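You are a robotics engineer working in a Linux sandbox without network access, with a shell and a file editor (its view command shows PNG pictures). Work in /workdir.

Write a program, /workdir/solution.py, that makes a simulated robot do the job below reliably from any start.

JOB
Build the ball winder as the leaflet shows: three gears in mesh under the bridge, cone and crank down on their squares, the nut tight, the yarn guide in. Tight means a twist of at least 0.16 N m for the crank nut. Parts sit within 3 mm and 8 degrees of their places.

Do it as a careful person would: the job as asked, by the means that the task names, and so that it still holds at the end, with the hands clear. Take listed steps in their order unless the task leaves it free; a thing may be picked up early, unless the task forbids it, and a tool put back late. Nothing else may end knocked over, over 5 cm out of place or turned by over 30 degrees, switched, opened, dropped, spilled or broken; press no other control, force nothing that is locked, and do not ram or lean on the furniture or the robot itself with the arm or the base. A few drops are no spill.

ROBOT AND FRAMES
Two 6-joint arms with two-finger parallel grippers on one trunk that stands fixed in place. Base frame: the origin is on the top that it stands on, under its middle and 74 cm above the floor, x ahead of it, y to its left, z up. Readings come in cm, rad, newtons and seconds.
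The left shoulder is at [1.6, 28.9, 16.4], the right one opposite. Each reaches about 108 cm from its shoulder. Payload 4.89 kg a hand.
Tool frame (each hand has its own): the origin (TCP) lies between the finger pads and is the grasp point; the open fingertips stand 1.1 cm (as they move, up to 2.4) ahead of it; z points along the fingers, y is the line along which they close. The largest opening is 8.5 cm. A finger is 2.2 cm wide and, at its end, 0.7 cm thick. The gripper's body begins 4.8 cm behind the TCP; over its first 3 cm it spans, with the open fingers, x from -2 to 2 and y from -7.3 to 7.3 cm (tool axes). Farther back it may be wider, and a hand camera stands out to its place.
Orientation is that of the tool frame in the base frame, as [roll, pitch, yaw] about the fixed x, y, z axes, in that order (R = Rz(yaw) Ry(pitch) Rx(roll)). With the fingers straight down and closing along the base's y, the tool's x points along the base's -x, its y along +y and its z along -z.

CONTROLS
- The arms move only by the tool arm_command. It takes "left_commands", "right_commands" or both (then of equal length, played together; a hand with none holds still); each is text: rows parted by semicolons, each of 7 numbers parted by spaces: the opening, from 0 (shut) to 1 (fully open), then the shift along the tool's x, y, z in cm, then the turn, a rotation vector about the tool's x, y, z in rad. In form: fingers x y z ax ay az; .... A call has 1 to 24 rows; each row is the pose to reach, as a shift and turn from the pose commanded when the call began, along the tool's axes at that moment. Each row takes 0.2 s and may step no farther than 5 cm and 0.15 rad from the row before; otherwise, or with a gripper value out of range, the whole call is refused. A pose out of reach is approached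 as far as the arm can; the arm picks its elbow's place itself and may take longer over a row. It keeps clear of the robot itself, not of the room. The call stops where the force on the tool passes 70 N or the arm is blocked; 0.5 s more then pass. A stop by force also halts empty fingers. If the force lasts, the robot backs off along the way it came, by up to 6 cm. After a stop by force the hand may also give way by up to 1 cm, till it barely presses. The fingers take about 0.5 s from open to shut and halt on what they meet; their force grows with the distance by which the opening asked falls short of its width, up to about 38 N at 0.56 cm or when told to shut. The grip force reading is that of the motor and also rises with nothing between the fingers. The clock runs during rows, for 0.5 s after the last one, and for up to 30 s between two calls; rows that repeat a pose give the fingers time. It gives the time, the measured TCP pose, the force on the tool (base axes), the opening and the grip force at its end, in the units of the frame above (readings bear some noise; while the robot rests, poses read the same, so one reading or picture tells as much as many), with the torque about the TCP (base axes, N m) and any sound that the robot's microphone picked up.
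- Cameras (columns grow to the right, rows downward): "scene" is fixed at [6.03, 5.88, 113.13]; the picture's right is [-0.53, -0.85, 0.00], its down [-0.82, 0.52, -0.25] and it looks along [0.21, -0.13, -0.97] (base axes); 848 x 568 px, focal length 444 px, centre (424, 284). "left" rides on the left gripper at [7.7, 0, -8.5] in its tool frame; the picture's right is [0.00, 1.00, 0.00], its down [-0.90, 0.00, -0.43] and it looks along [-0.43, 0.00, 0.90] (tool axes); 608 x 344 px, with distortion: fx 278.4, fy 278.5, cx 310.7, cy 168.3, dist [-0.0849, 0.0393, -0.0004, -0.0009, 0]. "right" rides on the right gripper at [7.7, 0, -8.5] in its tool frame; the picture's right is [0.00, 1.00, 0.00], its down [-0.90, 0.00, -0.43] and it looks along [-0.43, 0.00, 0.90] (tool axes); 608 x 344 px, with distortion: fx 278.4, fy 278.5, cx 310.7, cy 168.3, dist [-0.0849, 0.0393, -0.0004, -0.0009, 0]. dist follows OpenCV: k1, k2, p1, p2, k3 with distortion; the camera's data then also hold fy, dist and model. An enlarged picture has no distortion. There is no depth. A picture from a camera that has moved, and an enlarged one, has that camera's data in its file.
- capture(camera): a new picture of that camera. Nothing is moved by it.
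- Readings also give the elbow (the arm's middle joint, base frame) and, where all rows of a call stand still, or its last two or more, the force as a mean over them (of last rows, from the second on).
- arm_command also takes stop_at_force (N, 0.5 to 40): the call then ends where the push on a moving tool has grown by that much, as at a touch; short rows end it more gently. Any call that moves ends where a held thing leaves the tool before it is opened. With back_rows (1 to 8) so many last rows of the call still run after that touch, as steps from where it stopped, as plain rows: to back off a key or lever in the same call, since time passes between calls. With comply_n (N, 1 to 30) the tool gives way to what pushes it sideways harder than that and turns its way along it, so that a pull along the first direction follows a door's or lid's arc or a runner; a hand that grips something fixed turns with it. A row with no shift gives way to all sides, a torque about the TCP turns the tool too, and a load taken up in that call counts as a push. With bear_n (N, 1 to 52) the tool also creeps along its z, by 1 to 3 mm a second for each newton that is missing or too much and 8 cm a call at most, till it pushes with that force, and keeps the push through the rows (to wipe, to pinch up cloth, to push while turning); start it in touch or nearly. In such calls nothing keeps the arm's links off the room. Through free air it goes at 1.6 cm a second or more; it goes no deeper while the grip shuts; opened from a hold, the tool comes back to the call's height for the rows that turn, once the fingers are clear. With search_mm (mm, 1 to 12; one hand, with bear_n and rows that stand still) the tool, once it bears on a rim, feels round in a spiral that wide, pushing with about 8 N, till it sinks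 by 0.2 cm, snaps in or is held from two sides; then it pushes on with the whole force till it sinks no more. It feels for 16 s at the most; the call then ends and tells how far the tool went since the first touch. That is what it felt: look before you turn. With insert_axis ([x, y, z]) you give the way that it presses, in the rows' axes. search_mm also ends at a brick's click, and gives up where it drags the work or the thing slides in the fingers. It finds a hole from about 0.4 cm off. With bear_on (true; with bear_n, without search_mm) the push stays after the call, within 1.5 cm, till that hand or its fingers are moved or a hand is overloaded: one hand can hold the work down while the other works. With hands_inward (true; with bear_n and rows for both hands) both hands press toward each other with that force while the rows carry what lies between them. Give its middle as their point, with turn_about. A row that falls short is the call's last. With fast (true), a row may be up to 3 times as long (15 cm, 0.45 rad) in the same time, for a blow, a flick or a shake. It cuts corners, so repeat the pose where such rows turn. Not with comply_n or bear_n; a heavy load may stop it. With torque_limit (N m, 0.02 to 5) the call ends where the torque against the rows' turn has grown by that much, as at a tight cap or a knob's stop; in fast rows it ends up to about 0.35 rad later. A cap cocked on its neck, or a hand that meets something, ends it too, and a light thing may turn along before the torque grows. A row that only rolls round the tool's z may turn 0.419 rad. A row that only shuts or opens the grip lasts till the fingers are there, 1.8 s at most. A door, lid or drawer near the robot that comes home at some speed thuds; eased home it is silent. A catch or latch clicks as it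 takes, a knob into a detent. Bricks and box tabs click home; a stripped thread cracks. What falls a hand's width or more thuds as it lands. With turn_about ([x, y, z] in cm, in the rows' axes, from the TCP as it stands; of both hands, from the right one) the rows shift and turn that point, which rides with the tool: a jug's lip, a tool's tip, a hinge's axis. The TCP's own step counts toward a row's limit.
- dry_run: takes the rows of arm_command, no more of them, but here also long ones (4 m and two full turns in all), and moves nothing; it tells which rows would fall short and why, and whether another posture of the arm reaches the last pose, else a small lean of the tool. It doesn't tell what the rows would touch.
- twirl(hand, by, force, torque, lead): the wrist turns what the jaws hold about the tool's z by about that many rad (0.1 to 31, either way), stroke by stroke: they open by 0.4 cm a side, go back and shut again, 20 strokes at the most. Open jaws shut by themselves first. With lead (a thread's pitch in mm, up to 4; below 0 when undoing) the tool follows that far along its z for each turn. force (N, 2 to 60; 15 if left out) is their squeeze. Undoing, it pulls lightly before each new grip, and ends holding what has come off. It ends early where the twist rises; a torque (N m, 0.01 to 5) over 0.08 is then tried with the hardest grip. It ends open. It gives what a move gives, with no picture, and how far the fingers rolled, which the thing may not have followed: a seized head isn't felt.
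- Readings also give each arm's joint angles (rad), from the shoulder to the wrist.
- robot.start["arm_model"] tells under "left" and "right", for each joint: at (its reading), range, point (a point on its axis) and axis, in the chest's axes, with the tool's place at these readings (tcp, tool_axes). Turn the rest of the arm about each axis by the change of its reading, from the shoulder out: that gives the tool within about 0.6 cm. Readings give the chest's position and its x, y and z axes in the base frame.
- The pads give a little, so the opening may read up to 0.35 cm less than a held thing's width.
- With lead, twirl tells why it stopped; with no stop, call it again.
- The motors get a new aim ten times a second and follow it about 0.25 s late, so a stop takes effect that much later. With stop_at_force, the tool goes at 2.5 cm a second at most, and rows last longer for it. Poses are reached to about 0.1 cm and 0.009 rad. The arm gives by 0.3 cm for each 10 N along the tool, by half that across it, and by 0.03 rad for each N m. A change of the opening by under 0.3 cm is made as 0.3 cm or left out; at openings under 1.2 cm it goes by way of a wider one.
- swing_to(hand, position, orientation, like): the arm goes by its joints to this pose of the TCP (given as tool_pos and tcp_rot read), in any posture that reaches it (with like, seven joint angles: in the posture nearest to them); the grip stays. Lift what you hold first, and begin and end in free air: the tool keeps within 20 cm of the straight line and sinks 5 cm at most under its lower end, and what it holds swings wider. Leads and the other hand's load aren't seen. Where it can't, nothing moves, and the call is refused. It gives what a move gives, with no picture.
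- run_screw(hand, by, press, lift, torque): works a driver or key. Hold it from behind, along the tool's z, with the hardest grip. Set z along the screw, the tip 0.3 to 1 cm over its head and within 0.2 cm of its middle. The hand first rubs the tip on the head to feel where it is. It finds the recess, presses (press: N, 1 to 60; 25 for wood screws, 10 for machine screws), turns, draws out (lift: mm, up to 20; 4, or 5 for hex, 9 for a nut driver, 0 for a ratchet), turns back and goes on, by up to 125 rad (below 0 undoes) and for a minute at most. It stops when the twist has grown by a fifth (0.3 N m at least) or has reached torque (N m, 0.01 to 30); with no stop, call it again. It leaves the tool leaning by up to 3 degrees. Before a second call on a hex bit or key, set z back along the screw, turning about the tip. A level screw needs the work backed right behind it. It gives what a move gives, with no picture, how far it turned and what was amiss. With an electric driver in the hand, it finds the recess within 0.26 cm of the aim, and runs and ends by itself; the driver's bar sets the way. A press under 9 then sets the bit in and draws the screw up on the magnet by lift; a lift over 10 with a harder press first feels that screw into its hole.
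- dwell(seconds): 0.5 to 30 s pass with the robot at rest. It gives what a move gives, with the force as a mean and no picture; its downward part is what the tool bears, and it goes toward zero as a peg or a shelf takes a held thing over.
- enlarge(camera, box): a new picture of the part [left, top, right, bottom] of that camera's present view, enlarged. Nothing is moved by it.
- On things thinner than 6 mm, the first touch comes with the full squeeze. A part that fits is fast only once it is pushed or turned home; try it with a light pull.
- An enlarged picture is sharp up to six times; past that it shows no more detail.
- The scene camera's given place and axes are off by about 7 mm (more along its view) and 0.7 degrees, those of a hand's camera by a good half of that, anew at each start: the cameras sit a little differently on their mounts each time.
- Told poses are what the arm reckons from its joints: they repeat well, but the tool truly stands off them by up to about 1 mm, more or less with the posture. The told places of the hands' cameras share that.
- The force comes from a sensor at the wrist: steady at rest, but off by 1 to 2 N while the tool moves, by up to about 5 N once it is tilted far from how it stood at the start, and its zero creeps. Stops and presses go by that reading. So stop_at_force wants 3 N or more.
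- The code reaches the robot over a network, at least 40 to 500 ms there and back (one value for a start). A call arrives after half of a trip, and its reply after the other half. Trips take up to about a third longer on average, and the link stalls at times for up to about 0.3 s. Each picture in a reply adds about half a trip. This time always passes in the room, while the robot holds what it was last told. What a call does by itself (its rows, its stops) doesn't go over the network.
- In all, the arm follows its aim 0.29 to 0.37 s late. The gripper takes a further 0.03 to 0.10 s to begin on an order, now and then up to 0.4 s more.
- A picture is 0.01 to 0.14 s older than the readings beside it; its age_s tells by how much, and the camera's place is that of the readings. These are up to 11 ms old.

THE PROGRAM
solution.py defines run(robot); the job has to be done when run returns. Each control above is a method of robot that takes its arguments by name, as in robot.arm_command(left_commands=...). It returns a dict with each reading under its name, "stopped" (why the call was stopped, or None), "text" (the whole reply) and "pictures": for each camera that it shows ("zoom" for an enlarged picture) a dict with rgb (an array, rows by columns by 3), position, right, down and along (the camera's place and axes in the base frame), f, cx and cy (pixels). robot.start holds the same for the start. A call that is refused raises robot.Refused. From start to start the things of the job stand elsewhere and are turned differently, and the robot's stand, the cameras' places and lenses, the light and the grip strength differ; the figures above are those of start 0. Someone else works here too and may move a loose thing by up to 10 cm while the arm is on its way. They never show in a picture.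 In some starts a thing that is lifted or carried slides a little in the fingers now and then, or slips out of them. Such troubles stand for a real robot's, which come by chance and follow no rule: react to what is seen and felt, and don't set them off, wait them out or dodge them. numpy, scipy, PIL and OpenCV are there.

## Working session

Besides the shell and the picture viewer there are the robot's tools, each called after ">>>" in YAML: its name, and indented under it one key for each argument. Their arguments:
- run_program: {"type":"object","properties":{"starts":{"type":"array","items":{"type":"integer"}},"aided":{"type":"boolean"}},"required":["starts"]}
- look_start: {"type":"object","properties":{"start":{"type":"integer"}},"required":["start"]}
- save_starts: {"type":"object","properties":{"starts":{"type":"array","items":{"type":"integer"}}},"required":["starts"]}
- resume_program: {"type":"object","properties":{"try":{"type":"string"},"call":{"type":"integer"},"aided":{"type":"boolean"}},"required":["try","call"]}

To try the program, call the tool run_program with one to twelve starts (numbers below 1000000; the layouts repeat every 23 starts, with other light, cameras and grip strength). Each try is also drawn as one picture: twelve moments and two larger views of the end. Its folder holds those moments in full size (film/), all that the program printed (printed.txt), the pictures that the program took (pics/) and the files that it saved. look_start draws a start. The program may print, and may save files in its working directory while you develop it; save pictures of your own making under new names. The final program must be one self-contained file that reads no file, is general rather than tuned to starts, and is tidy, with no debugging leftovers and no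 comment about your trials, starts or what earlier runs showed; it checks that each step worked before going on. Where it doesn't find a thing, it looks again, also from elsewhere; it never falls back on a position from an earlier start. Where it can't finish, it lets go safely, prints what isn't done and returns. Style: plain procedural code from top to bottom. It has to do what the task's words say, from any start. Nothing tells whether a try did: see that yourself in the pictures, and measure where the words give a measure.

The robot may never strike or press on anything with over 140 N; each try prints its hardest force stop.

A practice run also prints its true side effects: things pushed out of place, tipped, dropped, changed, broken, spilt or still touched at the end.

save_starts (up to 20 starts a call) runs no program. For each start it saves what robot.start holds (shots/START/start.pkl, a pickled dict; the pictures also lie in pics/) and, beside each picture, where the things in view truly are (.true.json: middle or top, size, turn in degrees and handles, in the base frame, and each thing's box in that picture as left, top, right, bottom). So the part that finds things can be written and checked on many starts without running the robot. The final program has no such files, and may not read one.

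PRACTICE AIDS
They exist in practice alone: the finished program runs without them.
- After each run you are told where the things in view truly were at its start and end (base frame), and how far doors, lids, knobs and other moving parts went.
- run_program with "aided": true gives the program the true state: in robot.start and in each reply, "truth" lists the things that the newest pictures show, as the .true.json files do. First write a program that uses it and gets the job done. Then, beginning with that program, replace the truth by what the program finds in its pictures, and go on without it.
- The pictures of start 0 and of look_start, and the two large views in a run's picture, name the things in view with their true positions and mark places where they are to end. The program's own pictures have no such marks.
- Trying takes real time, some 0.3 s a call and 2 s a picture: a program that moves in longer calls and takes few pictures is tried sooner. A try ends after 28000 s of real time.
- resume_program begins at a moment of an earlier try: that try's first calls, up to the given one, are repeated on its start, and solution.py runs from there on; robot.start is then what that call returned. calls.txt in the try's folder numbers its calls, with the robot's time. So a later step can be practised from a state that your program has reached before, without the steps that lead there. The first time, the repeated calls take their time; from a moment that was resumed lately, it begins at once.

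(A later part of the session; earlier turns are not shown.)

```bash
cd /workdir && cat src/h_task.py src/j_fit.py src/k_run.py
```

```text
# ---------------------------------------------------------------- taking hold

# Where a part may be held: x and y of the place, the least height there, the height that the fingertips keep above,
# the part's width, the step between the turns of the hand (and the first turn), how far past the place the fingertips
# reach, and the greatest lean with which the part can be fitted (below 0: it has to be taken anew for that).
HOLDS = dict(large=[(0, 0, 2.6, 1.35, 2.2, (15, 0), 1.2, 40)],
             idler=[(0, 0, 1.9, 1.3, 2.2, (15, 0), 0.6, 30)],
             small=[(0, 0, 2.6, 1.35, 2.2, (15, 0), 1.2, 30)],
             bridge=[(0, y, 0.5, floor, 3.78, (180, 90), depth, 20)
                     for floor, depth in ((-9, 0.8), (0.2, 0.3)) for y in (-0.5, 1.5, -2.5)],
             crank=[(2.2, 0, 0.8, 0.3, 2.6, (180, 0), 0.5, 20), (5.04, 0, 3.2, 1.5, 1.62, (15, 0), 1.0, -1)],
             nut=[(0, 0, 1.2, 0.3, 2.82, (22.5, 0), 0.9, 0)],
             cone=[(0, 0, 5.6, 2.0, 3.75, (15, 0), 1.1, 20)],
             guide=[(0, 0, 7.2, 0, 1.2, (180, 0), 1.0, 50), (0, 0, 5.5, 0, 1.38, (180, 90), 0.3, 50),
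                    *[(0, y, 5.5, 0, 1.38, (180, 90), 0, 50) for y in (0.45, -0.45, 0.7, -0.7)],
                    *[(x, 0, 5.5, 0, 1.2, (180, 0), 0, 50) for x in (0.45, -0.45)]])
BACK = 6.5


def grasps(name):
    """All ways to hold the part: the tool's pose in the part's frame, the width, and a cost."""
    found = []
    for rank, (x, y, height, floor, width, (step, first), depth, most) in enumerate(HOLDS[name]):
        for lean in (0, *(s * a for a in (10, 20, 30, 40, 50, 60, 75, 90) for s in (1, -1))):
            a, fits = np.radians(abs(lean)), abs(lean) <= most
            z = max(height, floor + depth * np.cos(a) + 1.1 * np.sin(a))
            for yaw in np.arange(first, first + 360, step) if fits or depth else ():
                T = shift(x, y, z) @ down(yaw, lean) @ shift(0, 0, depth - tips_ahead(width))
                found.append(dict(pose=T, width=width, fits=fits, cost=abs(lean) / 12 + 0.5 * rank + 8 * (not fits)))
    return found


def squeezed(points):
    """Of points in the fingertips' frame: the width and the middle of what the pads meet, and how skew it sits.

    None if they get no hold on it."""
    inside = points[(np.abs(points[:, 0]) < 1.1) & (np.abs(points[:, 2] + 1.8) < 1.8)]
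    firm = inside[(np.abs(inside[:, 0]) < 0.9) & (inside[:, 2] < -0.2)]
    if len(firm) == 0:
        return None
    low, high = inside[:, 1].min(), inside[:, 1].max()
    touched = firm[firm[:, 1] < low + 0.12, ::2], firm[firm[:, 1] > high - 0.12, ::2]
    if not (all(map(len, touched)) and 0.8 < high - low < 7.8):
        return None
    return high - low, (low + high) / 2, cdist(*touched).min() / (high - low)


def pinches(name, now):
    """Ways to just pinch the part as it lies, so as to put it down better.

    The fingers close level or along one of the part's axes, round its middle or on its nearest edge."""
    points, found = apply(now, SHAPES[name]["point"]), []
    places = dict(bridge=[(0, y, 0.45) for y in (0, -5, 5)], guide=[(0, 0, z) for z in (5.5, 7.5, 3)])
    places = places.get(name, [HOLDS[name][0][:3]])
    first = np.degrees(np.arctan2(*now[1::-1, 2])) if 20 < tilt_of(now) < 160 else heading(now)
    axes = [spin(first + yaw)[:3, 1] for yaw in range(0, 360, 15)]
    axes += [axis for axis in (*now[:3, :3].T, *-now[:3, :3].T) if 0.15 < abs(axis[2]) < 0.9]
    for place, axis, lean in product(places, axes, range(-60, 61, 15)):
        along = unit(axis * axis[2] - UP)
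        hand = pose(apply(now, place), np.c_[np.cross(axis, along), axis, along]) @ turn((0, 1, 0), lean)
        across = apply(inv(hand), points)
        edge = across[np.abs(across[:, 0]) < 1.1, 2].min(initial=0) + 1.3
        for depth, floor in [(1.1, 0.3), (1.1, 0.3 + BOARD_TOP), (0.45, 0.3)] + [(edge, 0.3)] * int(edge < 0):
            tips = hand @ shift(0, 0, depth)
            tips = shift(0, 0, max(0, floor - tips[2, 3] + 1.1 * abs(tips[2, 0]))) @ tips
            width, middle, skew = squeezed(apply(inv(tips), points)) or (0, 0, np.inf)
            if skew < 0.5:
                found.append(dict(pose=inv(now) @ tips @ shift(0, middle, -tips_ahead(width)), width=width, fits=False,
                                  cost=15 + 15 * skew - 2 * depth + 2.5 * (place != places[0])))
    return found


def seats(cell, name):
    """The poses in which the part sits right on the winder, each with a cost."""
    base, at = cell["at"]["base"], cell["at"]
    turned = {other: heading(inv(base) @ at[other]) for other in ("large", "idler", "small") if other in cell["done"]}
    if name in ("idler", "small"):
        mate, pitch = MATES[name], 360 / TEETH[name]
        first = 90 - (0.5 + (90 + turned[mate]) * TEETH[mate] / 360) * pitch
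        return [(0, base @ shift(0, AXLES[name], 2.4) @ spin(first + pitch * k)) for k in range(TEETH[name])]
    if name == "crank":
        ways = [turned["large"] + 90 * k for k in range(4)]
        return [(abs(wrap(way - 180)) / 6, base @ shift(0, AXLES["large"], 6.0) @ spin(way)) for way in ways]
    y, z, first, step = dict(large=(AXLES["large"], 2.4, 0, 90), bridge=(sum(DOWELS) / 2, 5.0, 0, 360),
                             nut=(AXLES["large"], THREAD_START, 0, 22.5), cone=(AXLES["small"], 6.0, 0, 15),
                             guide=(SOCKET, 2.54, 0, 180))[name]
    return [(0, base @ shift(0, y, z) @ spin(first + way)) for way in np.arange(0, 360, step)]


def places_for(cell, hand, name, grasp, targets):
    """Those of the target poses at which this hand can let go of the part, about the best first: (cost, pose)."""
    hand_open, queue = hand_shape(round(min(WIDEST, grasp["width"] + 0.9), 1)), []
    for number, (cost, T) in enumerate(targets):
        tool = T @ grasp["pose"]
        if apply(tool, hand_open["corners"])[:, 2].min() > BOARD_TOP + 0.1:
            heappush(queue, (cost + (180 - tilt_of(tool)) / 15 + 0.5, number, False))
    while queue and queue[0][0] < np.inf:
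        cost, number, rated = heappop(queue)
        own, T = targets[number]
        tool = T @ grasp["pose"]
        if not rated:
            heappush(queue, (own + awkward(cell, hand, tool), number, True))
        elif (all(room_around(cell, hand_open, tool @ shift(0, 0, -back), [name]) > 0.1 for back in (0, 3))
              and awkward(cell, hand, shift(0, 0, 8) @ tool) < np.inf):
            yield cost, T


def free_spot(cell, hand, name):
    """The handiest place on the board that has room for the part."""
    shape = SHAPES[name]
    spots = [apply(cell["at"]["board"], (x, y, 0)) for x in range(-11, 12, 2) for y in range(-36, 37, 3)]
    spots.sort(key=lambda spot: np.linalg.norm(spot[:2] - (38, SIDE[hand] * 19)))
    reach = max(5.5 if name == "guide" else 4.0, np.hypot(*(shape["corners"] - shape["middle"]).T[:2]).max())
    free = make_shape([lathe([(reach + 1.5, 1.2), (reach + 1.5, 5)], n=12)], spacing=0.7)
    return max(spots, key=lambda spot: min(0.0, room_around(cell, free, pose(spot), [name]) - 0.25))


def rests(cell, name, grasp, spot):
    """Poses in which the part can be put down at the spot, to be taken anew: each with a cost.

    The nearer to upright the better. The guide can't stand, and is best laid down with its eye to the left; the crank
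    is best turned as it is to be fitted."""
    turns = [np.eye(4)] + [down(0, lean) @ inv(grasp["pose"]) for lean in range(-60, 61, 15)]
    poses = [shift(0, 0, 0.25) @ resting(cell, name, spot, spin(yaw) @ R) for R in turns for yaw in range(0, 360, 45)]
    return [(angle_between(T[:3, 2], (0, 1, 0) if name == "guide" else UP) / 6
             + (name == "crank") * angle_between(T[:3, 0], (-1, 0, 0)) / 60, T) for T in poses]


def worked_out(cell, name, grasp, spot):
    """The plan for taking the part with this grasp, with what it costs besides the grasp; None if there is no room."""
    now, hand, width = cell["at"][name], grasp["hand"], grasp["width"]
    tool = now @ grasp["pose"]
    ready, openings = tool @ shift(0, 0, -BACK), []
    if gap_between(hand_shape(round(width + 0.4, 1)), tool, SHAPES[name], now) < 0:
        return None
    for extra in (1.8, 0.9):
        hand_open = hand_shape(round(min(WIDEST, width + extra), 1))
        rooms = [room_around(cell, hand_open, tool @ shift(0, 0, -back), [name]) for back in (0, 0.7, 2.5, 4.5)]
        if rooms[0] > 0.12 and min(rooms[1:]) > 0.2:
            openings.append((4 * max(0, 0.8 - min(rooms[1:])) + 1.8 - extra, width + extra))
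    wide = [w for w in (min(WIDEST, width + 4), min(WIDEST, width + 1.8))
            if openings and room_around(cell, hand_shape(round(w, 1)), ready) > 0.7]
    worst = max(awkward(cell, hand, T) for T in (ready, shift(0, 0, 3.5) @ tool)) if wide else np.inf
    for direct in (True, False)[not grasp["fits"]:] if worst < np.inf else ():
        targets = seats(cell, name) if direct else rests(cell, name, grasp, spot)
        for cost, _ in places_for(cell, hand, name, grasp, targets):
            cost += max(0, worst - grasp["posture"]) + min(openings)[0] + 8 * (grasp["fits"] and not direct)
            return dict(grasp, direct=direct, wide=wide[0], opening=min(openings)[1], ready=ready, cost=cost)
    return None


def plans_for(cell, name):
    """Ways to take the part from where it lies, about the best first; those like one already tried come later.

    Each is worked out, in two stages, only when its cost so far is the least."""
    now, queue = cell["at"][name], []
    spots = {hand: free_spot(cell, hand, name) for hand in HANDS}
    for number, (hand, grasp) in enumerate(product(HANDS, grasps(name) + pinches(name, now))):
        tool = now @ grasp["pose"]
        tried = sum(np.abs(T - tool)[:3, :3].max() < 0.3 and np.abs(T - tool).max() < 3 for T in cell["tried"])
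        cost = grasp["cost"] + max(0, -SIDE[hand] * now[1, 3] / 8) + 2 * tried
        heappush(queue, (cost, number, dict(grasp, hand=hand)))
    while queue and queue[0][0] < np.inf:
        cost, number, plan = heappop(queue)
        if "posture" not in plan:
            plan["posture"] = awkward(cell, plan["hand"], now @ plan["pose"])
            heappush(queue, (cost + plan["posture"], number, plan))
        elif "ready" not in plan:
            plan = worked_out(cell, name, plan, spots[plan["hand"]])
            if plan:
                plan["cost"] += cost
                heappush(queue, (0.85 * plan["cost"] - 0.3, number, plan))
        else:
            yield plan


# ---------------------------------------------------------------- fitting the parts

# How far above its seat each part is still clear of what it goes onto.
ENTRY = dict(large=6.1, idler=2.4, small=4.6, bridge=3.5, crank=2.5, nut=0.45, cone=1.2, guide=1.45)


def nearest_seat(cell, name, T):
    if name in ("nut", "cone"):
        seat = seats(cell, name)[0][1]
        return seat @ spin(heading(inv(seat) @ T))
    return min((seat for _, seat in seats(cell, name)), key=lambda seat: abs(heading(inv(seat) @ T)))


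def slide(cell, hand, rise, force):
    """Go straight up or down slowly, giving way to the sides. Tells whether nothing stopped the hand."""
    calls = int(np.ceil(abs(rise) / 3.5))
    for _ in range(calls):
        move(cell, hand, [shift(0, 0, rise / calls) @ cell["aim"][hand]], length=0.15, comply_n=2, stop_at_force=force)
        if cell["now"]["stopped"]:
            return False
    return True


def height_over(cell, hand, seat):
    return held_at(cell, hand)[2, 3] - seat[2, 3]


def lower_onto(cell, hand, name, seat):
    """Set the held part right above its seat and lower it until it is stopped. Gives its height over the seat."""
    above = shift(0, 0, ENTRY[name] + 0.5) @ seat @ inv(cell["held"][hand][1])
    move(cell, hand, [shift(0, 0, above[2, 3] - cell["aim"][hand][2, 3]) @ cell["aim"][hand], above], length=0.5)
    slide(cell, hand, -height_over(cell, hand, seat) - 0.25, dict(nut=5, cone=10).get(name, 18))
    return height_over(cell, hand, seat)


def find_square(cell, hand, seat):
    """Try the cone on its square at one turn after another until it sinks. Tells whether it did.

    Its hole can't be seen, but the nearer the right turn, the deeper it sits in the chamfer."""
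    ways, way, tried, heights = np.arange(-45, 45), 0, [], []
    while len(tried) < 14 and cell["now"][hand + "_width"] > 1:
        tried.append(way)
        heights.append(lower_onto(cell, hand, "cone", seat @ spin(way)))
        if heights[-1] < 0.8:
            return True
        off = np.abs(wrap(ways[:, None] - np.array(tried), 90))
        way = ways[np.argmin(np.var(heights - 0.008 * np.minimum(off, 35), axis=1) + (off.min(1) < 3))]
    return False


def push_home(cell, hand, name, seat):
    """From above its seat, bring the held part down on it, feeling round if it sticks. Tells whether it went home."""
    if name != "cone":
        lower_onto(cell, hand, name, seat)
    elif not find_square(cell, hand, seat):
        return False
    if height_over(cell, hand, seat) > 0.25:
        axis = (-cell["aim"][hand][2, :3]).round(4).tolist()
        move(cell, hand, [cell["aim"][hand]] * 2, bear_n=25 if name == "guide" else 12, search_mm=3, insert_axis=axis)
        slide(cell, hand, -max(0, height_over(cell, hand, seat)) - 0.25, 18)
    return height_over(cell, hand, seat) < 0.25


def fit_part(cell, name, plan):
    """Carry the held part to its seat and push it home. Tells whether it got there."""
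    hand, hover, pushes = plan["hand"], shift(0, 0, ENTRY[name] + 1.2), 0
    for _ in range(4):
        grasp = dict(plan, pose=inv(cell["held"][hand][1]))
        places = islice(places_for(cell, hand, name, grasp, seats(cell, name)), 5)
        if not carry(cell, plan, (T @ grasp["pose"] for _, T in places), hover[2, 3]):
            return False
        if not holds(cell, hand, plan):
            return lose(cell, hand)
        if not follow_base(cell, [take(cell, hand)]) or not check_grip(cell, hand):
            return False
        seat = nearest_seat(cell, name, held_at(cell, hand))
        off = to_vector(inv(hover @ seat) @ held_at(cell, hand))
        if np.linalg.norm(off[:3]) > 1.0 or np.linalg.norm(off[3:]) > 0.1:
            continue
        home = push_home(cell, hand, name, seat)
        if not holds(cell, hand, plan):
            return lose(cell, hand)
        if home:
            return True
        slide(cell, hand, (hover @ seat)[2, 3] - held_at(cell, hand)[2, 3], 25)
        pushes += 1
        if pushes == 2:
            break
    return False


def twist_on_nut(cell, hand):
    """Turn the nut on with the hardest grip and give the twist that it then holds against, in N m."""
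    move(cell, hand, [cell["aim"][hand]], 0.0)
    twists = []
    for _ in range(6):
        move(cell, hand, [cell["aim"][hand] @ spin(part) for part in (2, 4, 4, 4)])
        twists.append(-tool_pose(cell, hand)[:3, 2] @ cell["now"][hand + "_moment"])
    move(cell, hand, [cell["aim"][hand]], 4.1)
    return np.mean(sorted(twists)[-3:])


def follow_crank(cell, shots):
    """See where the crank stands now, since the nut may have dragged it round."""
    others, ways = sight_blocks(cell, shots, "crank"), [cell["at"]["crank"] @ spin(way) for way in range(0, 360, 2)]
    cell["at"]["crank"] = max(ways, key=lambda T: edge_evidence(SHAPES["crank"], T, shots, others))


def follow_gear(cell, name):
    """See how a gear on the winder is turned now, since whatever touches the train may turn it."""
    shot = either_look(cell, name, shift(0, 0, 2.5) @ cell["at"][name], [], 2.0)
    if shot and follow_base(cell, [take(cell, shot["hand"])]):
        old = cell["at"][name]
        support, T = refined(name, old, [shot], sight_blocks(cell, [shot], name))
        if support > SUPPORT[name]:
            cell["at"][name] = old @ spin(heading(T) - heading(old))


def tighten(cell, hand):
    """Run the nut down its thread from where the hand has set it, and make it tight. Tells whether it is."""
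    grip = cell["held"][hand][1]
    if held_at(cell, hand)[2, 3] > THREAD_START - 0.2:
        nut, start = held_at(cell, hand), cell["aim"][hand]
        angle = np.degrees(min(3.0, 2.9 - joints_now(cell, hand)[5]))
        parts = np.linspace(0, angle, max(5, int(angle / 7.5) + 2))[1:]
        move(cell, hand, [nut @ spin(-part) @ inv(nut) @ start for part in parts], bear_n=5, comply_n=2)
    cell["at"]["nut"] = held_at(cell, hand)
    del cell["held"][hand]
    twist = 0.0
    for turns in (2.5, 2.5, 2.0, 1.0, 1.0, 1.0):
        before = cell["at"]["nut"][2, 3]
        reply = cell["robot"].twirl(hand=hand, by=2 * np.pi * turns, lead=10 * PITCH, torque=0.21)
        cell["width"][hand] = take_reply(cell, hand, reply)[hand + "_width"]
        nut = tool_pose(cell, hand) @ grip
        shots = [take(cell, hand, "nut", nut, 1.5)]
        support, cell["at"]["nut"] = refined("nut", nut, shots, sight_blocks(cell, shots, "nut"))
        if support < SUPPORT["nut"] or tilt_of(cell["at"]["nut"]) > 6:
            break
        if reply["stopped"] or cell["at"]["nut"][2, 3] < THREAD_END + 0.15 or before - cell["at"]["nut"][2, 3] < 0.03:
            twist = twist_on_nut(cell, hand)
            if twist > 1.2 * TIGHT:
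                break
    return twist > TIGHT


def is_seated(cell, name, slack=0.35):
    """Whether the part is on its seat, give or take the slack in height."""
    T = cell["at"][name]
    seat = nearest_seat(cell, name, T) @ shift(0, 0, THREAD_END - THREAD_START if name == "nut" else 0)
    off = np.abs(to_vector(inv(seat) @ T))
    turned = name != "large" and off[5] > np.radians(9)
    return off[:2].max() < 0.27 and off[2] < slack and np.linalg.norm(off[3:5]) < np.radians(7) and not turned


def sits_right(cell, hand, name):
    """Look at the part just let go of, and tell whether it is on its seat."""
    move(cell, hand, [cell["aim"][hand] @ shift(0, 0, -2)], WIDEST)
    wide = [take(cell, hand)]
    follow_base(cell, wide)
    if name == "nut":
        follow_crank(cell, wide)
    shots = [take(cell, hand, name, cell["at"][name])]
    support, cell["at"][name] = refined(name, cell["at"][name], shots, sight_blocks(cell, shots, name))
    return support > SUPPORT[name] and is_seated(cell, name)


def do_step(cell, name):
    """Find the part, take it (anew from the board, where the first grip won't do) and fit it."""
    misses = 0
    for _ in range(14):
        if name in MATES:
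            follow_gear(cell, MATES[name])
        shots = look_for(cell, name)
        if shots is None:
            return False
        plan = close_in(cell, name, shots)
        if name != "nut" and is_seated(cell, name):
            return True
        on_thread = name == "nut" and is_seated(cell, name, 1.0)
        if plan is None or not take_hold(cell, name, plan):
            misses += 1
            if misses % 3 == 0:
                nudge(cell, name)
            continue
        hand, misses = plan["hand"], 0
        if on_thread or (lift(cell, name, plan) and plan["direct"] and fit_part(cell, name, plan)):
            firm = name != "nut" or tighten(cell, hand)
            let_go(cell, hand, plan["width"] + (1.3 if name == "nut" else 0.9))
            if sits_right(cell, hand, name) and firm:
                return True
        elif hand in cell["held"]:
            put_down(cell, name, plan)
    return False


# ---------------------------------------------------------------- the job

def new_cell(robot):
    """All that the program knows: readings, where things are, what the hands hold, and which steps are done."""
    cell = dict(robot=robot, now=robot.start, moved=False, lost=False, at={}, held={}, done=[], tried=[],
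                arm={hand: read_arm(robot.start, hand) for hand in HANDS},
                mount={hand: np.eye(4) for hand in HANDS}, width={hand: WIDEST for hand in HANDS})
    cell["aim"], cell["furniture"] = {hand: tool_pose(cell, hand) for hand in HANDS}, furniture(cell)
    cell["parked"] = {hand: balls_of(arm, joints_for(arm, parking(hand))) for hand, arm in cell["arm"].items()}
    return cell


def find_things(cell):
    """Look over the table, measure the winder's base and the cameras, and note where the parts seem to lie."""
    for hand in HANDS:
        move(cell, hand, [shift(0, 0, max(0, 35 - cell["aim"][hand][2, 3])) @ cell["aim"][hand]])
    for sweep in range(4):
        cell["at"] = {}
        wide = [shot for hand in HANDS for shot in survey(cell, hand, sweep)]
        places = [T for merit, T in sightings(cell, "base", wide) if merit > 0.1]
        if places:
            cell["at"]["base"] = places[0]
            cell["at"]["board"] = find_board(cell, wide)
            cell["furniture"] = furniture(cell)
            if all(calibrate(cell, hand) for hand in HANDS[::-1]):
                break
    else:
        return False
    for shot in wide:
        shot["pose"] = shot["told"] @ cell["mount"][shot["hand"]]
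    board = fit_edges(SHAPES["board"], cell["at"]["board"], wide, (0.8, 0.4), FLAT, cell["furniture"][1:])
    cell["at"].update(board=board, guide=board @ shift(*STAND, 1.3) @ spin(90), bridge=board @ shift(*RESTS, 1.7))
    for name in ("large", "idler", "small", "cone", "nut", "crank"):
        for _, T in sightings(cell, name, wide)[:1]:
            cell["at"][name] = T
    return True


def run(robot):
    cell = new_cell(robot)
    try:
        for name in STEPS if find_things(cell) else ():
            if not do_step(cell, name):
                break
            cell["done"].append(name)
    except robot.Refused as refusal:
        print("A call was refused:", refusal)
        for hand in HANDS:
            if hand in cell["held"]:
                lose(cell, hand)
            let_go(cell, hand, WIDEST)
    for hand in HANDS:
        park(cell, hand)
    missing = [name for name in STEPS if name not in cell["done"]]
    print("Not done: " + ", ".join(missing) if missing else "The winder is built.")
```

```bash
cd /workdir && cat src/g_look.py src/e_room.py
```

```text
# ---------------------------------------------------------------- looking

# The share of its edges that a close picture has to bear out before a thing counts as seen.
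SUPPORT = dict(base=0.3, large=0.33, idler=0.33, small=0.33, bridge=0.33, crank=0.36, nut=0.3, cone=0.3, guide=0.33)


def take(cell, hand, name=None, T=None, margin=1.0):
    """A picture from this hand: of its whole view, or enlarged round the place where a thing should be."""
    if cell["moved"]:
        cell["now"], cell["moved"] = cell["robot"].dwell(seconds=0.5), False
    lens = cell["robot"].start["pictures"][hand]
    size = np.array(lens["rgb"].shape[1::-1], float)
    middle, half = size / 2, size / 2
    if name:
        q = apply(inv(tool_pose(cell, hand) @ CAMERA @ cell["mount"][hand]) @ T, SHAPES[name]["corners"])
        uv = np.clip(q[:, :2] / np.maximum(q[:, 2:], 1.0) * lens["f"] * 0.97 + (lens["cx"], lens["cy"]), 0, size)
        half = size * np.clip(((np.ptp(uv, axis=0) / 2 + margin * lens["f"] / q[:, 2].mean()) / size).max(), 0.09, 0.5)
        middle = np.clip((uv.min(0) + uv.max(0)) / 2, half, size - half)
    reply = cell["robot"].enlarge(camera=hand, box=[int(round(v)) for v in (*(middle - half), *(middle + half))])
    return new_shot(cell, reply["pictures"]["zoom"], hand)


def view_pose(target, distance, yaw, lean):
    """The tool's pose from which its camera has the target a little below the fingers."""
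    R = down(yaw, lean)
    return pose(target - apply(R, CAMERA[:3, 3] + distance * unit((-0.28, 0, 1)))) @ R


def look_at(cell, hand, name, T, avoid=(), margin=2.0):
    """A picture of a thing and this margin round it, from well above and not from the ways to avoid.

    None if the arm can't get there."""
    target, views = apply(T, SHAPES[name]["middle"]), []
    distance = 14 + 0.5 * SHAPES[name]["size"] + 1.5 * margin
    for yaw, lean, more in product(range(-180, 180, 30), (-25, -10, 0, 15, 30, 45), (0, 6)):
        goal = view_pose(target, distance + more, yaw, lean)
        angles, way = joints_for(cell["arm"][hand], goal), apply(goal, CAMERA[:3, 3]) - target
        if angles is not None and all(angle_between(way, other) > 22 for other in avoid):
            slant = abs(angle_between(way, UP) - 30 * (name == "guide" and tilt_of(T) < 30 and margin < 8))
            cost = np.abs(angles - joints_now(cell, hand)).max() + slant / 20 + more / 6
            views.append((cost + abs(yaw) / (60 if name == "bridge" else 200), goal, angles))
    blocks = [planes for other, U in cell["at"].items() if other not in (name, "board", "base") and margin < 8
              for planes in move_planes(U, SHAPES[other]["bulk"])] + cell["furniture"][1:]
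    tries = 0
    for _, goal, angles in sorted(views, key=lambda view: view[0]):
        eye = apply(goal, CAMERA[:3, 3])
        arms = np.vstack([balls_of(cell["arm"][hand], angles)[:24], cell["parked"][OTHER[hand]]])
        free = (cdist(np.linspace(target, eye, 12), arms[:, :3]) - arms[:, 3]).min() > 1.5
        if (tries < 6 and free and elbow_room(cell, hand, angles) > 3.5 and room_for_hand(cell, hand, goal, WIDEST) > 2
                and not crosses(blocks, target[None], eye[None])[0]):
            if travel(cell, hand, goal, WIDEST):
                return take(cell, hand, name, T, margin)
            tries += 1
    return None


def survey(cell, hand, sweep=0):
    """Wide pictures of this hand's side of the table: of the far part, then of the near one."""
    shots = []
    x, y, z, yaw = [(34, 24, 44, 0), (38, 33, 42, 10), (38, 10, 40, -15)][sweep % 3]
    for lean in (8, 35):
        R = down(SIDE[hand] * yaw, lean)
        if travel(cell, hand, pose(np.array([x, SIDE[hand] * y, z]) - apply(R, CAMERA[:3, 3])) @ R, WIDEST):
            shots.append(take(cell, hand))
    return shots


def camera_misses(v, base, seen):
    """By how many pixels the base is missed if the camera sits off by v[:6] and the base stands off by v[6:]."""
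    T, mount = shift(*v[6:8]) @ base @ spin(v[8]), from_vector(v)
    misses = [project(dict(shot, pose=shot["told"] @ mount), apply(T, points)) - uv for shot, points, uv in seen]
    return np.r_[np.concatenate(misses).ravel(), v[:3] * (6, 6, 2), v[3:6] * 250]


def calibrate(cell, hand):
    """Find how the camera really sits on this hand, and which way round the winder's base stands, from pictures of
    the base taken all round it. Tells whether they agree."""
    shape, rough, shots, trials = SHAPES["base"], cell["at"]["base"], [], []
    for yaw, lean in ((50, 0), (0, 12), (-50, 0)):
        if travel(cell, hand, view_pose(apply(rough, (0, 0, 3)), 27, SIDE[hand] * yaw, lean), WIDEST):
            shots.append(take(cell, hand, "base", rough, 1.5))
    for base in (rough, rough @ spin(180)):
        seen, total = [], 0.0
        for shot in shots:
            guesses = [shift(0, 0, z) @ base @ spin(yaw) for yaw in (-3, 0, 3) for z in np.arange(-2.4, 2.5, 0.6)]
            fits = [refined("base", T, [shot], (), (0.5, 0.3, 0.2, 0.1, 0.1))
                    for _, T in best_matches(shape, guesses, shot, 3.0, 0.2)[:2]]
            support, T = max(fits, key=lambda fit: fit[0])
            if support > SUPPORT["base"]:
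                points = visible_edges(shape, T, shot, most=60)[0]
                seen.append((shot, points, project(shot, apply(T, points))))
                total += support
        trials.append((total, base, seen))
    _, base, seen = max(trials, key=lambda trial: trial[0])
    if len(seen) < 2:
        return False
    fit = least_squares(camera_misses, np.zeros(9), x_scale=[1, 1, 1, 0.03, 0.03, 0.03, 1, 1, 3], args=(base, seen))
    if np.sqrt(np.mean(fit.fun ** 2)) > 1.5:
        return False
    cell["mount"][hand], cell["at"]["base"] = from_vector(fit.x), shift(*fit.x[6:8]) @ base @ spin(fit.x[8])
    return True


def refined(name, T, shots, others, slack=(0.3, 0.2, 0.1, 0.06)):
    """Fit the thing from this pose on: (support, pose). A gear is tried turned on by parts of a tooth and, for its
    square, by whole teeth."""
    shape = SHAPES[name]
    T = fit_edges(shape, T, shots, slack, others=others)
    if name in TEETH:
        pitch = 360 / TEETH[name]
        T = max((T @ spin(pitch * k / 6) for k in range(-2, 4)), key=lambda U: edge_support(shape, U, shots, others))
        T = fit_edges(shape, T, shots, slack[-2:], others=others)
        options = [T @ spin(pitch * k) for k in range(dict(large=6, idler=1, small=5)[name])]
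        T = max(options, key=lambda U: edge_support(SQUARE, U, shots, others))
    return edge_support(shape, T, shots, others), T


def likely(cell, name, T, shots, others, support):
    """Whether the thing could really be there: in view, of the right colour, and resting on something."""
    skin = apply(T, SHAPES[name]["skin"])
    shown = [shot for shot in shots if in_picture(shot, project(shot, skin)).mean() > 0.8
             and crosses(others + shot["hiding"], skin + 0.2 * UP, shot["pose"][None, :3, 3]).mean() < 0.5]
    plain = name in PALE or support > 1.6 * SUPPORT[name]
    return (any(plain or standing_out(name, T, shot) > 0.08 for shot in shown)
            and room_around(cell, SHAPES[name], T, [name]) < 0.7)


def above_ground(cell, name, T, shot):
    """The pose, drawn toward the camera if it would reach into the board or the table."""
    middle, eye = apply(T, SHAPES[name]["middle"]), shot["pose"][:3, 3]
    sunk = max(0.0, resting(cell, name, middle, T)[2, 3] - T[2, 3])
    return pose((eye - middle) * sunk / max(1.0, eye[2] - middle[2])) @ T


def unlike(shape, matches, count):
    """The best of the matches, without those that are much like a better one."""
    kept, marks = [], shape["middle"] + np.array([(0, 0, 0), 2 * UP, shape["longest"] * shape["size"] / 2])
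    for _, T in matches:
        if len(kept) < count and all(np.abs(apply(T, marks) - apply(U, marks))[:, :2].max() > 0.7 for U in kept):
            kept.append(T)
    return kept


def locate(cell, name, shots, near, radius=2.0):
    """Find a thing that lies within the radius of this pose, in any posture, also on the winder: (support, pose)."""
    shape, others = SHAPES[name], sight_blocks(cell, shots, name)
    shot = dict(shots[-1], known=[(SHAPES[other], U, sight_blocks(cell, shots, other))
                                  for other, U in cell["at"].items() if other != name])
    spot, fits = apply(near, shape["middle"]), [(0.0, 0.0, near)]
    by_base = (np.abs(apply(inv(cell["at"]["base"]), spot)[:2]) - (4.8, 13)).max() < radius + 1
    spot = on_level(shot, project(shot, spot), 2.5)[0]
    for leans in ((0, 180), LEANS):
        guesses = guesses_at(cell, name, spot, leans)
        matches = best_matches(shape, guesses, shot, radius + shape["size"] / 12, 0.1 + shape["size"] / 80,
                               levels=(0, 1.6, 3.6, 5.8) if by_base else (0,))
        level = [next((T for _, T in matches if abs(tilt_of(T) - lean) < 1), near) for lean in (0, 180, 90)]
        seated = [seat for seat in [nearest_seat(cell, name, near)] if np.hypot(*(seat - near)[:2, 3]) < radius + 1]
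        for T in unlike(shape, matches, 10) + level[2:] if leans == LEANS else [near, *level[:2], *seated]:
            T = above_ground(cell, name, fit_edges(shape, T, [shot], (0.5, 0.3)), shot)
            support, T = refined(name, T, [shot], others)
            if len(shots) > 1:
                support, T = refined(name, T, shots, others, (0.5, 0.3, 0.2, 0.1, 0.06))
            raised = above_ground(cell, name, T, shot)
            if raised[2, 3] < T[2, 3] + 1 and likely(cell, name, raised, shots, others, support):
                fits.append((edge_evidence(shape, T, shots, others), support, raised))
        _, support, T = max(fits, key=lambda fit: fit[0])
        if support > 1.5 * SUPPORT[name] and abs(wrap(tilt_of(T), 180)) < 3:
            break
    return support, T


def either_look(cell, name, near, shots, margin):
    """A picture of a place from the nearer hand or else the other, from another way than those taken so far."""
    ways = [shot["pose"][:3, 3] - apply(near, SHAPES[name]["middle"]) for shot in shots]
    first, second = sorted(HANDS, key=lambda hand: -SIDE[hand] * near[1, 3])
    return look_at(cell, first, name, near, ways, margin) or look_at(cell, second, name, near, ways, margin)


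def confirm(cell, name, near):
    """Look at a place from close by, from two ways if in doubt. Gives the pictures if the thing is there."""
    shots, support, T = [], 0.0, near
    for _ in range(2):
        shot = either_look(cell, name, T, shots, 2.0)
        if shot is None:
            break
        shots.append(shot)
        support, T = locate(cell, name, shots, T)
        if support < 0.7 * SUPPORT[name] or (support > 1.4 * SUPPORT[name] and tilt_of(T) < 3):
            break
    if support < SUPPORT[name]:
        return None
    cell["at"][name] = T
    return shots


def search_near(cell, name, near):
    """Search the ground all round a place, from two ways if need be. Gives close pictures of the thing, or None."""
    shots, found = [], None
    while len(shots) < 2 and not found:
        shots.append(either_look(cell, name, near, shots, 11.0))
        if shots[-1] is None:
            break
        support, T = locate(cell, name, shots[-1:], near, 13.0)
        found = confirm(cell, name, T) if support > 0.7 * SUPPORT[name] else None
    return found


def look_for(cell, name):
    """Find the thing where it was last seen, or near there, or anywhere on the table. Gives close pictures, or None."""
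    last = cell["at"].pop(name, None)
    shots = None if last is None or cell["lost"] else confirm(cell, name, last)
    cell["lost"] = False
    if last is not None and not shots:
        shots = search_near(cell, name, last)
    for sweep in range(3):
        if shots:
            break
        wide = [shot for hand in HANDS for shot in survey(cell, hand, sweep)]
        places = sightings(cell, name, wide)
        if last is not None:
            places.sort(key=lambda place: -place[0] / (15 + np.linalg.norm(place[1][:2, 3] - last[:2, 3])))
        shots = next(filter(None, (confirm(cell, name, T) for _, T in places[:3])), None)
        if places and not shots:
            shots = search_near(cell, name, places[min(sweep, len(places) - 1)][1])
    return shots


def follow_base(cell, shots):
    """Measure the winder's base again; what sits on it goes along. Tells whether it was seen."""
    shape, old, others = SHAPES["base"], cell["at"]["base"], sight_blocks(cell, shots, "base")
    stiff = (30, 30, 150, 3e4, 3e4, 300)
    T = fit_edges(shape, old, shots, (0.2, 0.1, 0.1), stiff, others)
    support = edge_support(shape, T, shots, others)
    for radius, step in ((3.0, 0.2), (11.0, 0.35)):
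        if support < 1.3 * SUPPORT["base"]:
            guesses = [old @ spin(yaw) for yaw in range(-30, 31, 2)]
            U = best_matches(shape, guesses, shots[-1], radius, step, others)[0][1]
            U = fit_edges(shape, U, shots, (0.4, 0.2, 0.1, 0.1), stiff, others)
            support, T = max((support, T), (edge_support(shape, U, shots, others), U), key=lambda fit: fit[0])
    if support > SUPPORT["base"]:
        carried = pose(T[:3, 3]) @ spin(heading(T) - heading(old)) @ pose(-old[:3, 3])
        for name in ("base", *cell["done"]):
            cell["at"][name] = carried @ cell["at"][name]
    return support > SUPPORT["base"]


# ---------------------------------------------------------------- room to move in

# The table stands in a corner: how far the walls are behind and to the left of the board's middle.
WALLS = (39.0, 64.0)


def tips_ahead(width):
    """How far the fingertips stand ahead of the TCP at this opening."""
    return np.sqrt(5.75 ** 2 - (width / 2 - 0.55) ** 2) - 3.3


@lru_cache(maxsize=None)
def hand_shape(width):
    tip, gap = tips_ahead(width), width / 2
    finger = [(1.1, gap, gap + 0.7, tip), (1.1, gap, gap + 1.35, tip - 0.7), (1.1, gap, gap + 1.35, tip - 3.8)]
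    links = [(1.4, gap, gap + 1.5, tip - 3.4), (2.0, gap, gap + 2.9, tip - 4.5), (2.0, 1.0, max(6.3, gap + 3), -7.0),
             (2.0, 1.0, max(6.3, gap + 3), -9.0)]
    solids = [np.vstack([rect(x, (outer - inner) / 2, z, 0, side * (outer + inner) / 2) for x, inner, outer, z in part])
              for part in (finger, links) for side in (1, -1)]
    solids += [block(2.0, 3.8, -8.0, -4.8), lathe([(3.9, -7.8), (4.5, -15.0), (4.5, -19.0)], n=12),
               block(1.3, 1.8, -12.8, -8.2, -5.0), block(3.0, 1.0, -14.0, -11.5, 6.0),
               block(1.9, 2.2, -12.5, -7.6, 8.6)]
    return make_shape(solids, spacing=0.8)


def furniture(cell):
    """The table, the camera's mast and the arms' feet; round the board, the leaflet behind and the cloths beside it."""
    solids = [block(200, 200, -10, 0), lathe([(5.2, -1), (5.2, 90)], n=12), block(4.5, 3.2, 6, 12, 4.5)]
    solids += [lathe([(7.8, -1), (7.8, 3), (6.6, 9), (6.6, 23)], *arm["point"][0][:2], 16)
               for arm in cell["arm"].values()]
    if "board" in cell["at"]:
        leaflet, cloths = np.vstack([rect(11, 27, -1, 28.2), rect(7, 27, 27.5, 32.2)]), block(14, 30, -1, 7, -18, -85)
        solids += [apply(cell["at"]["board"], points) for points in (leaflet, cloths)]
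    return [planes_of(points) for points in solids]


def gap_between(shape, T, other, U):
    """About the distance between two things (below 0: they overlap); 3 stands for any wider one."""
    gap = 3.0
    for a, b, relative in ((shape, other, inv(U) @ T), (other, shape, inv(T) @ U)):
        points = apply(relative, a["skin"])
        points = points[((points > b["corners"].min(0) - 3) & (points < b["corners"].max(0) + 3)).all(1)]
        if len(points):
            gap = min(gap, clearance(b["bulk"], points).min())
    return gap


def room_around(cell, shape, T, skip=()):
    gaps = [gap_between(shape, T, SHAPES[name], U) for name, U in cell["at"].items() if name not in skip]
    return min([clearance(cell["furniture"], apply(T, shape["skin"])).min(), *gaps])


def room_for_hand(cell, hand, T, width, skip=()):
    """The free room around the hand at this pose, around its wrist and around what it holds."""
    name, grip = cell["held"].get(hand, (None, None))
    room = room_around(cell, hand_shape(round(width, 1)), T, (name, *skip))
    room = min(room, clearance(cell["furniture"], apply(T, [(0, 0, -24)]))[0] - 6)
    return min(room, room_around(cell, SHAPES[name], T @ grip, (name, *skip))) if name else room


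def sight_blocks(cell, shots, name):
    """The other things that may stand between the cameras and this one."""
    things = dict(cell["at"], **{held: tool_pose(cell, hand) @ grip for hand, (held, grip) in cell["held"].items()})
    return [planes for other, U in things.items() if other != name
            and any(in_picture(s, project(s, apply(U, SHAPES[other]["skin"]))).any() for s in shots)
            for planes in move_planes(U, SHAPES[other]["bulk"][other == "board":])] + cell["furniture"][1:]


def resting(cell, name, spot, R):
    """The pose of a thing that is turned like R and lies on the board or the table with its middle over the spot."""
    shape, R = SHAPES[name], R[:3, :3]
    T = pose(np.r_[spot[:2], 0] - R @ shape["middle"], R)
    if name in ("board", "base"):
        return pose((*T[:2, 3], 0), R)
    corners = apply(T, shape["corners"])
    over = np.abs(apply(inv(cell["at"]["board"]), corners)[:, :2]) < (16, 41) if "board" in cell["at"] else [[True]]
    return shift(0, 0, (BOARD_TOP * np.all(over, 1) - corners[:, 2]).max()) @ T


def joints_now(cell, hand):
    return np.array(cell["now"][hand + "_joint angles"])[cell["arm"][hand]["real"]]


def balls_of(arm, angles):
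    """Balls (x, y, z, radius) that fill the arm, eight to a link, and its hand."""
    ends = np.array([[(*a, radius), (*b, radius)] for a, b, radius in links_of(arm, angles)])
    skin = apply(forward(arm, angles)[0], hand_shape(5.0)["skin"][::6])
    return np.vstack([*np.linspace(ends[:, 0], ends[:, 1], 8, axis=1), np.c_[skin, np.zeros(len(skin))]])


def parking(hand):
    return shift(48, SIDE[hand] * 35, 42) @ down()


def elbow_room(cell, hand, angles, other=None):
    """How far the arm stays from its foot and upper arm, the mast, the walls, the other arm (parked, if not given)
    and the ends of its joints' ranges."""
    own, mast = balls_of(cell["arm"][hand], angles), np.linspace((0, 0, 0, 5), (0, 0, 80, 5), 20)
    other = cell["parked"][OTHER[hand]] if other is None else other
    pairs = (own[40:], own[:24]), (own[16:], np.vstack([mast, other]))
    rooms = [(cdist(a[:, :3], b[:, :3]) - a[:, 3:] - b[:, 3]).min() for a, b in pairs]
    if "board" in cell["at"]:
        rooms.append((WALLS - apply(inv(cell["at"]["board"]), own[:, :3])[:, :2] - own[:, 3:]).min() + 1)
    return min(*rooms, 35 * ((cell["arm"][hand]["range"] - angles[:, None]) * (-1, 1)).min())


def awkward(cell, hand, T):
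    """A cost for the arm's posture at this pose; infinite where it is out of reach."""
    angles = joints_for(cell["arm"][hand], T) if T[2, 2] < -0.4 else None
    room = -1.0 if angles is None else elbow_room(cell, hand, angles)
    if room < 2.5:
        return np.inf
    return (angle_between(T[:3, 2], -UP) / 15 + abs(angles[5]) / 1.5 + 2 * max(0, 4.5 - room) ** 2
            + 8 * max(0, angles[2] - 2.6) + 8 * max(0, 0.9 - angles[2]))


def in_reach(cell, hand, path):
    """Asks the robot whether the arm can follow this path without meeting itself."""
    rows = as_rows(cell["aim"][hand], path)[np.unique(np.linspace(1, len(path), 24).round().astype(int))]
    try:
        return "short" not in cell["robot"].dry_run(**as_commands(hand, rows, cell["width"][hand]))["text"]
    except cell["robot"].Refused:
        return False


def by_joints(arm, a, b):
    """The poses that the tool passes when the joints turn evenly from a to b; None where one is out of reach."""
    first, last, path = joints_for(arm, a), joints_for(arm, b), [a]
    if first is None or last is None:
        return None
    count = int(np.abs(last - first).max() / 0.01) + 1
    for k in range(1, count):
        T = forward(arm, first + (last - first) * k / count)[0]
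        step = to_vector(inv(path[-1]) @ T)
        if np.linalg.norm(step[:3]) > 3.8 or np.linalg.norm(step[3:]) > 0.11:
            path.append(T)
    return [*path, b]


def ways_between(arm, start, goal):
    """Paths from start to goal, the lowest and plainest first: out, up, over by the joints, down and in."""
    ends = [(T, T @ shift(0, 0, -6), shift(*12 * unit((38, 0) - T[:2, 3]), 3) @ T) for T in (start, goal)]
    for (first, last), height in product(product(*ends), (0, 10, 13, 16, 19, 23, 28, 34)):
        if not 0 < height <= min(first[2, 3], last[2, 3]):
            over = by_joints(arm, *(shift(0, 0, max(0, height - T[2, 3])) @ T for T in (first, last)))
            if over:
                path = [start, first, *over, last, goal]
                yield [T for before, T in zip(path, path[1:]) if np.abs(T - before).max() > 1e-6] or [goal]


def arm_room(cell, hand, poses):
    """The arm's elbow room at each of these poses in turn, with the other arm as it stands."""
    angles, other = joints_now(cell, hand), balls_of(cell["arm"][OTHER[hand]], joints_now(cell, OTHER[hand]))
    for T in poses:
        angles = joints_for(cell["arm"][hand], T, angles)
        yield -np.inf if angles is None else elbow_room(cell, hand, angles, other)


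def route(cell, hand, goal, width, then=()):
    """A free way to the goal from which the arm can go on through the further poses. None where there is none."""
    start, asked = cell["aim"][hand], 0
    around = min(room_for_hand(cell, hand, T, width) for T in (start, goal))
    inner, final = arm_room(cell, hand, (start, goal))
    if final < 1.5:
        return None
    inner = min(inner, final)
    ample, scant = (min(1.5, around - 0.2), min(3.5, inner - 0.2)), (min(0.5, around - 0.1), min(2.0, inner - 0.5))
    for wish, elbow in (ample, scant):
        for path in ways_between(cell["arm"][hand], start, goal):
            if (asked < 6 and all(room >= elbow for room in arm_room(cell, hand, in_steps(start, path)))
                    and all(room_for_hand(cell, hand, T, width) >= wish for T in in_steps(start, path, 1.5, 0.1))):
                if in_reach(cell, hand, in_steps(start, [*path, *then])):
                    return path
                asked += 1
    return None


def travel(cell, hand, goal, width=None, then=()):
    """Park the other hand and take this one to the goal. Tells whether it got there."""
    park(cell, OTHER[hand])
    wide = cell["now"][hand + "_width"] if hand in cell["held"] else max(cell["width"][hand], width or 0)
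    path = route(cell, hand, goal, wide, then)
    return path is not None and move(cell, hand, path, width, 2.5 if hand in cell["held"] else 4.6)


def park(cell, hand):
    """Take the hand out of the way; where no way is found, it first draws back and up."""
    for _ in range(3):
        if np.abs(cell["aim"][hand] - parking(hand)).max() > 0.5:
            path = route(cell, hand, parking(hand), cell["now"][hand + "_width"])
            move(cell, hand, path or [shift(0, 0, 5) @ cell["aim"][hand] @ shift(0, 0, -2)])
```

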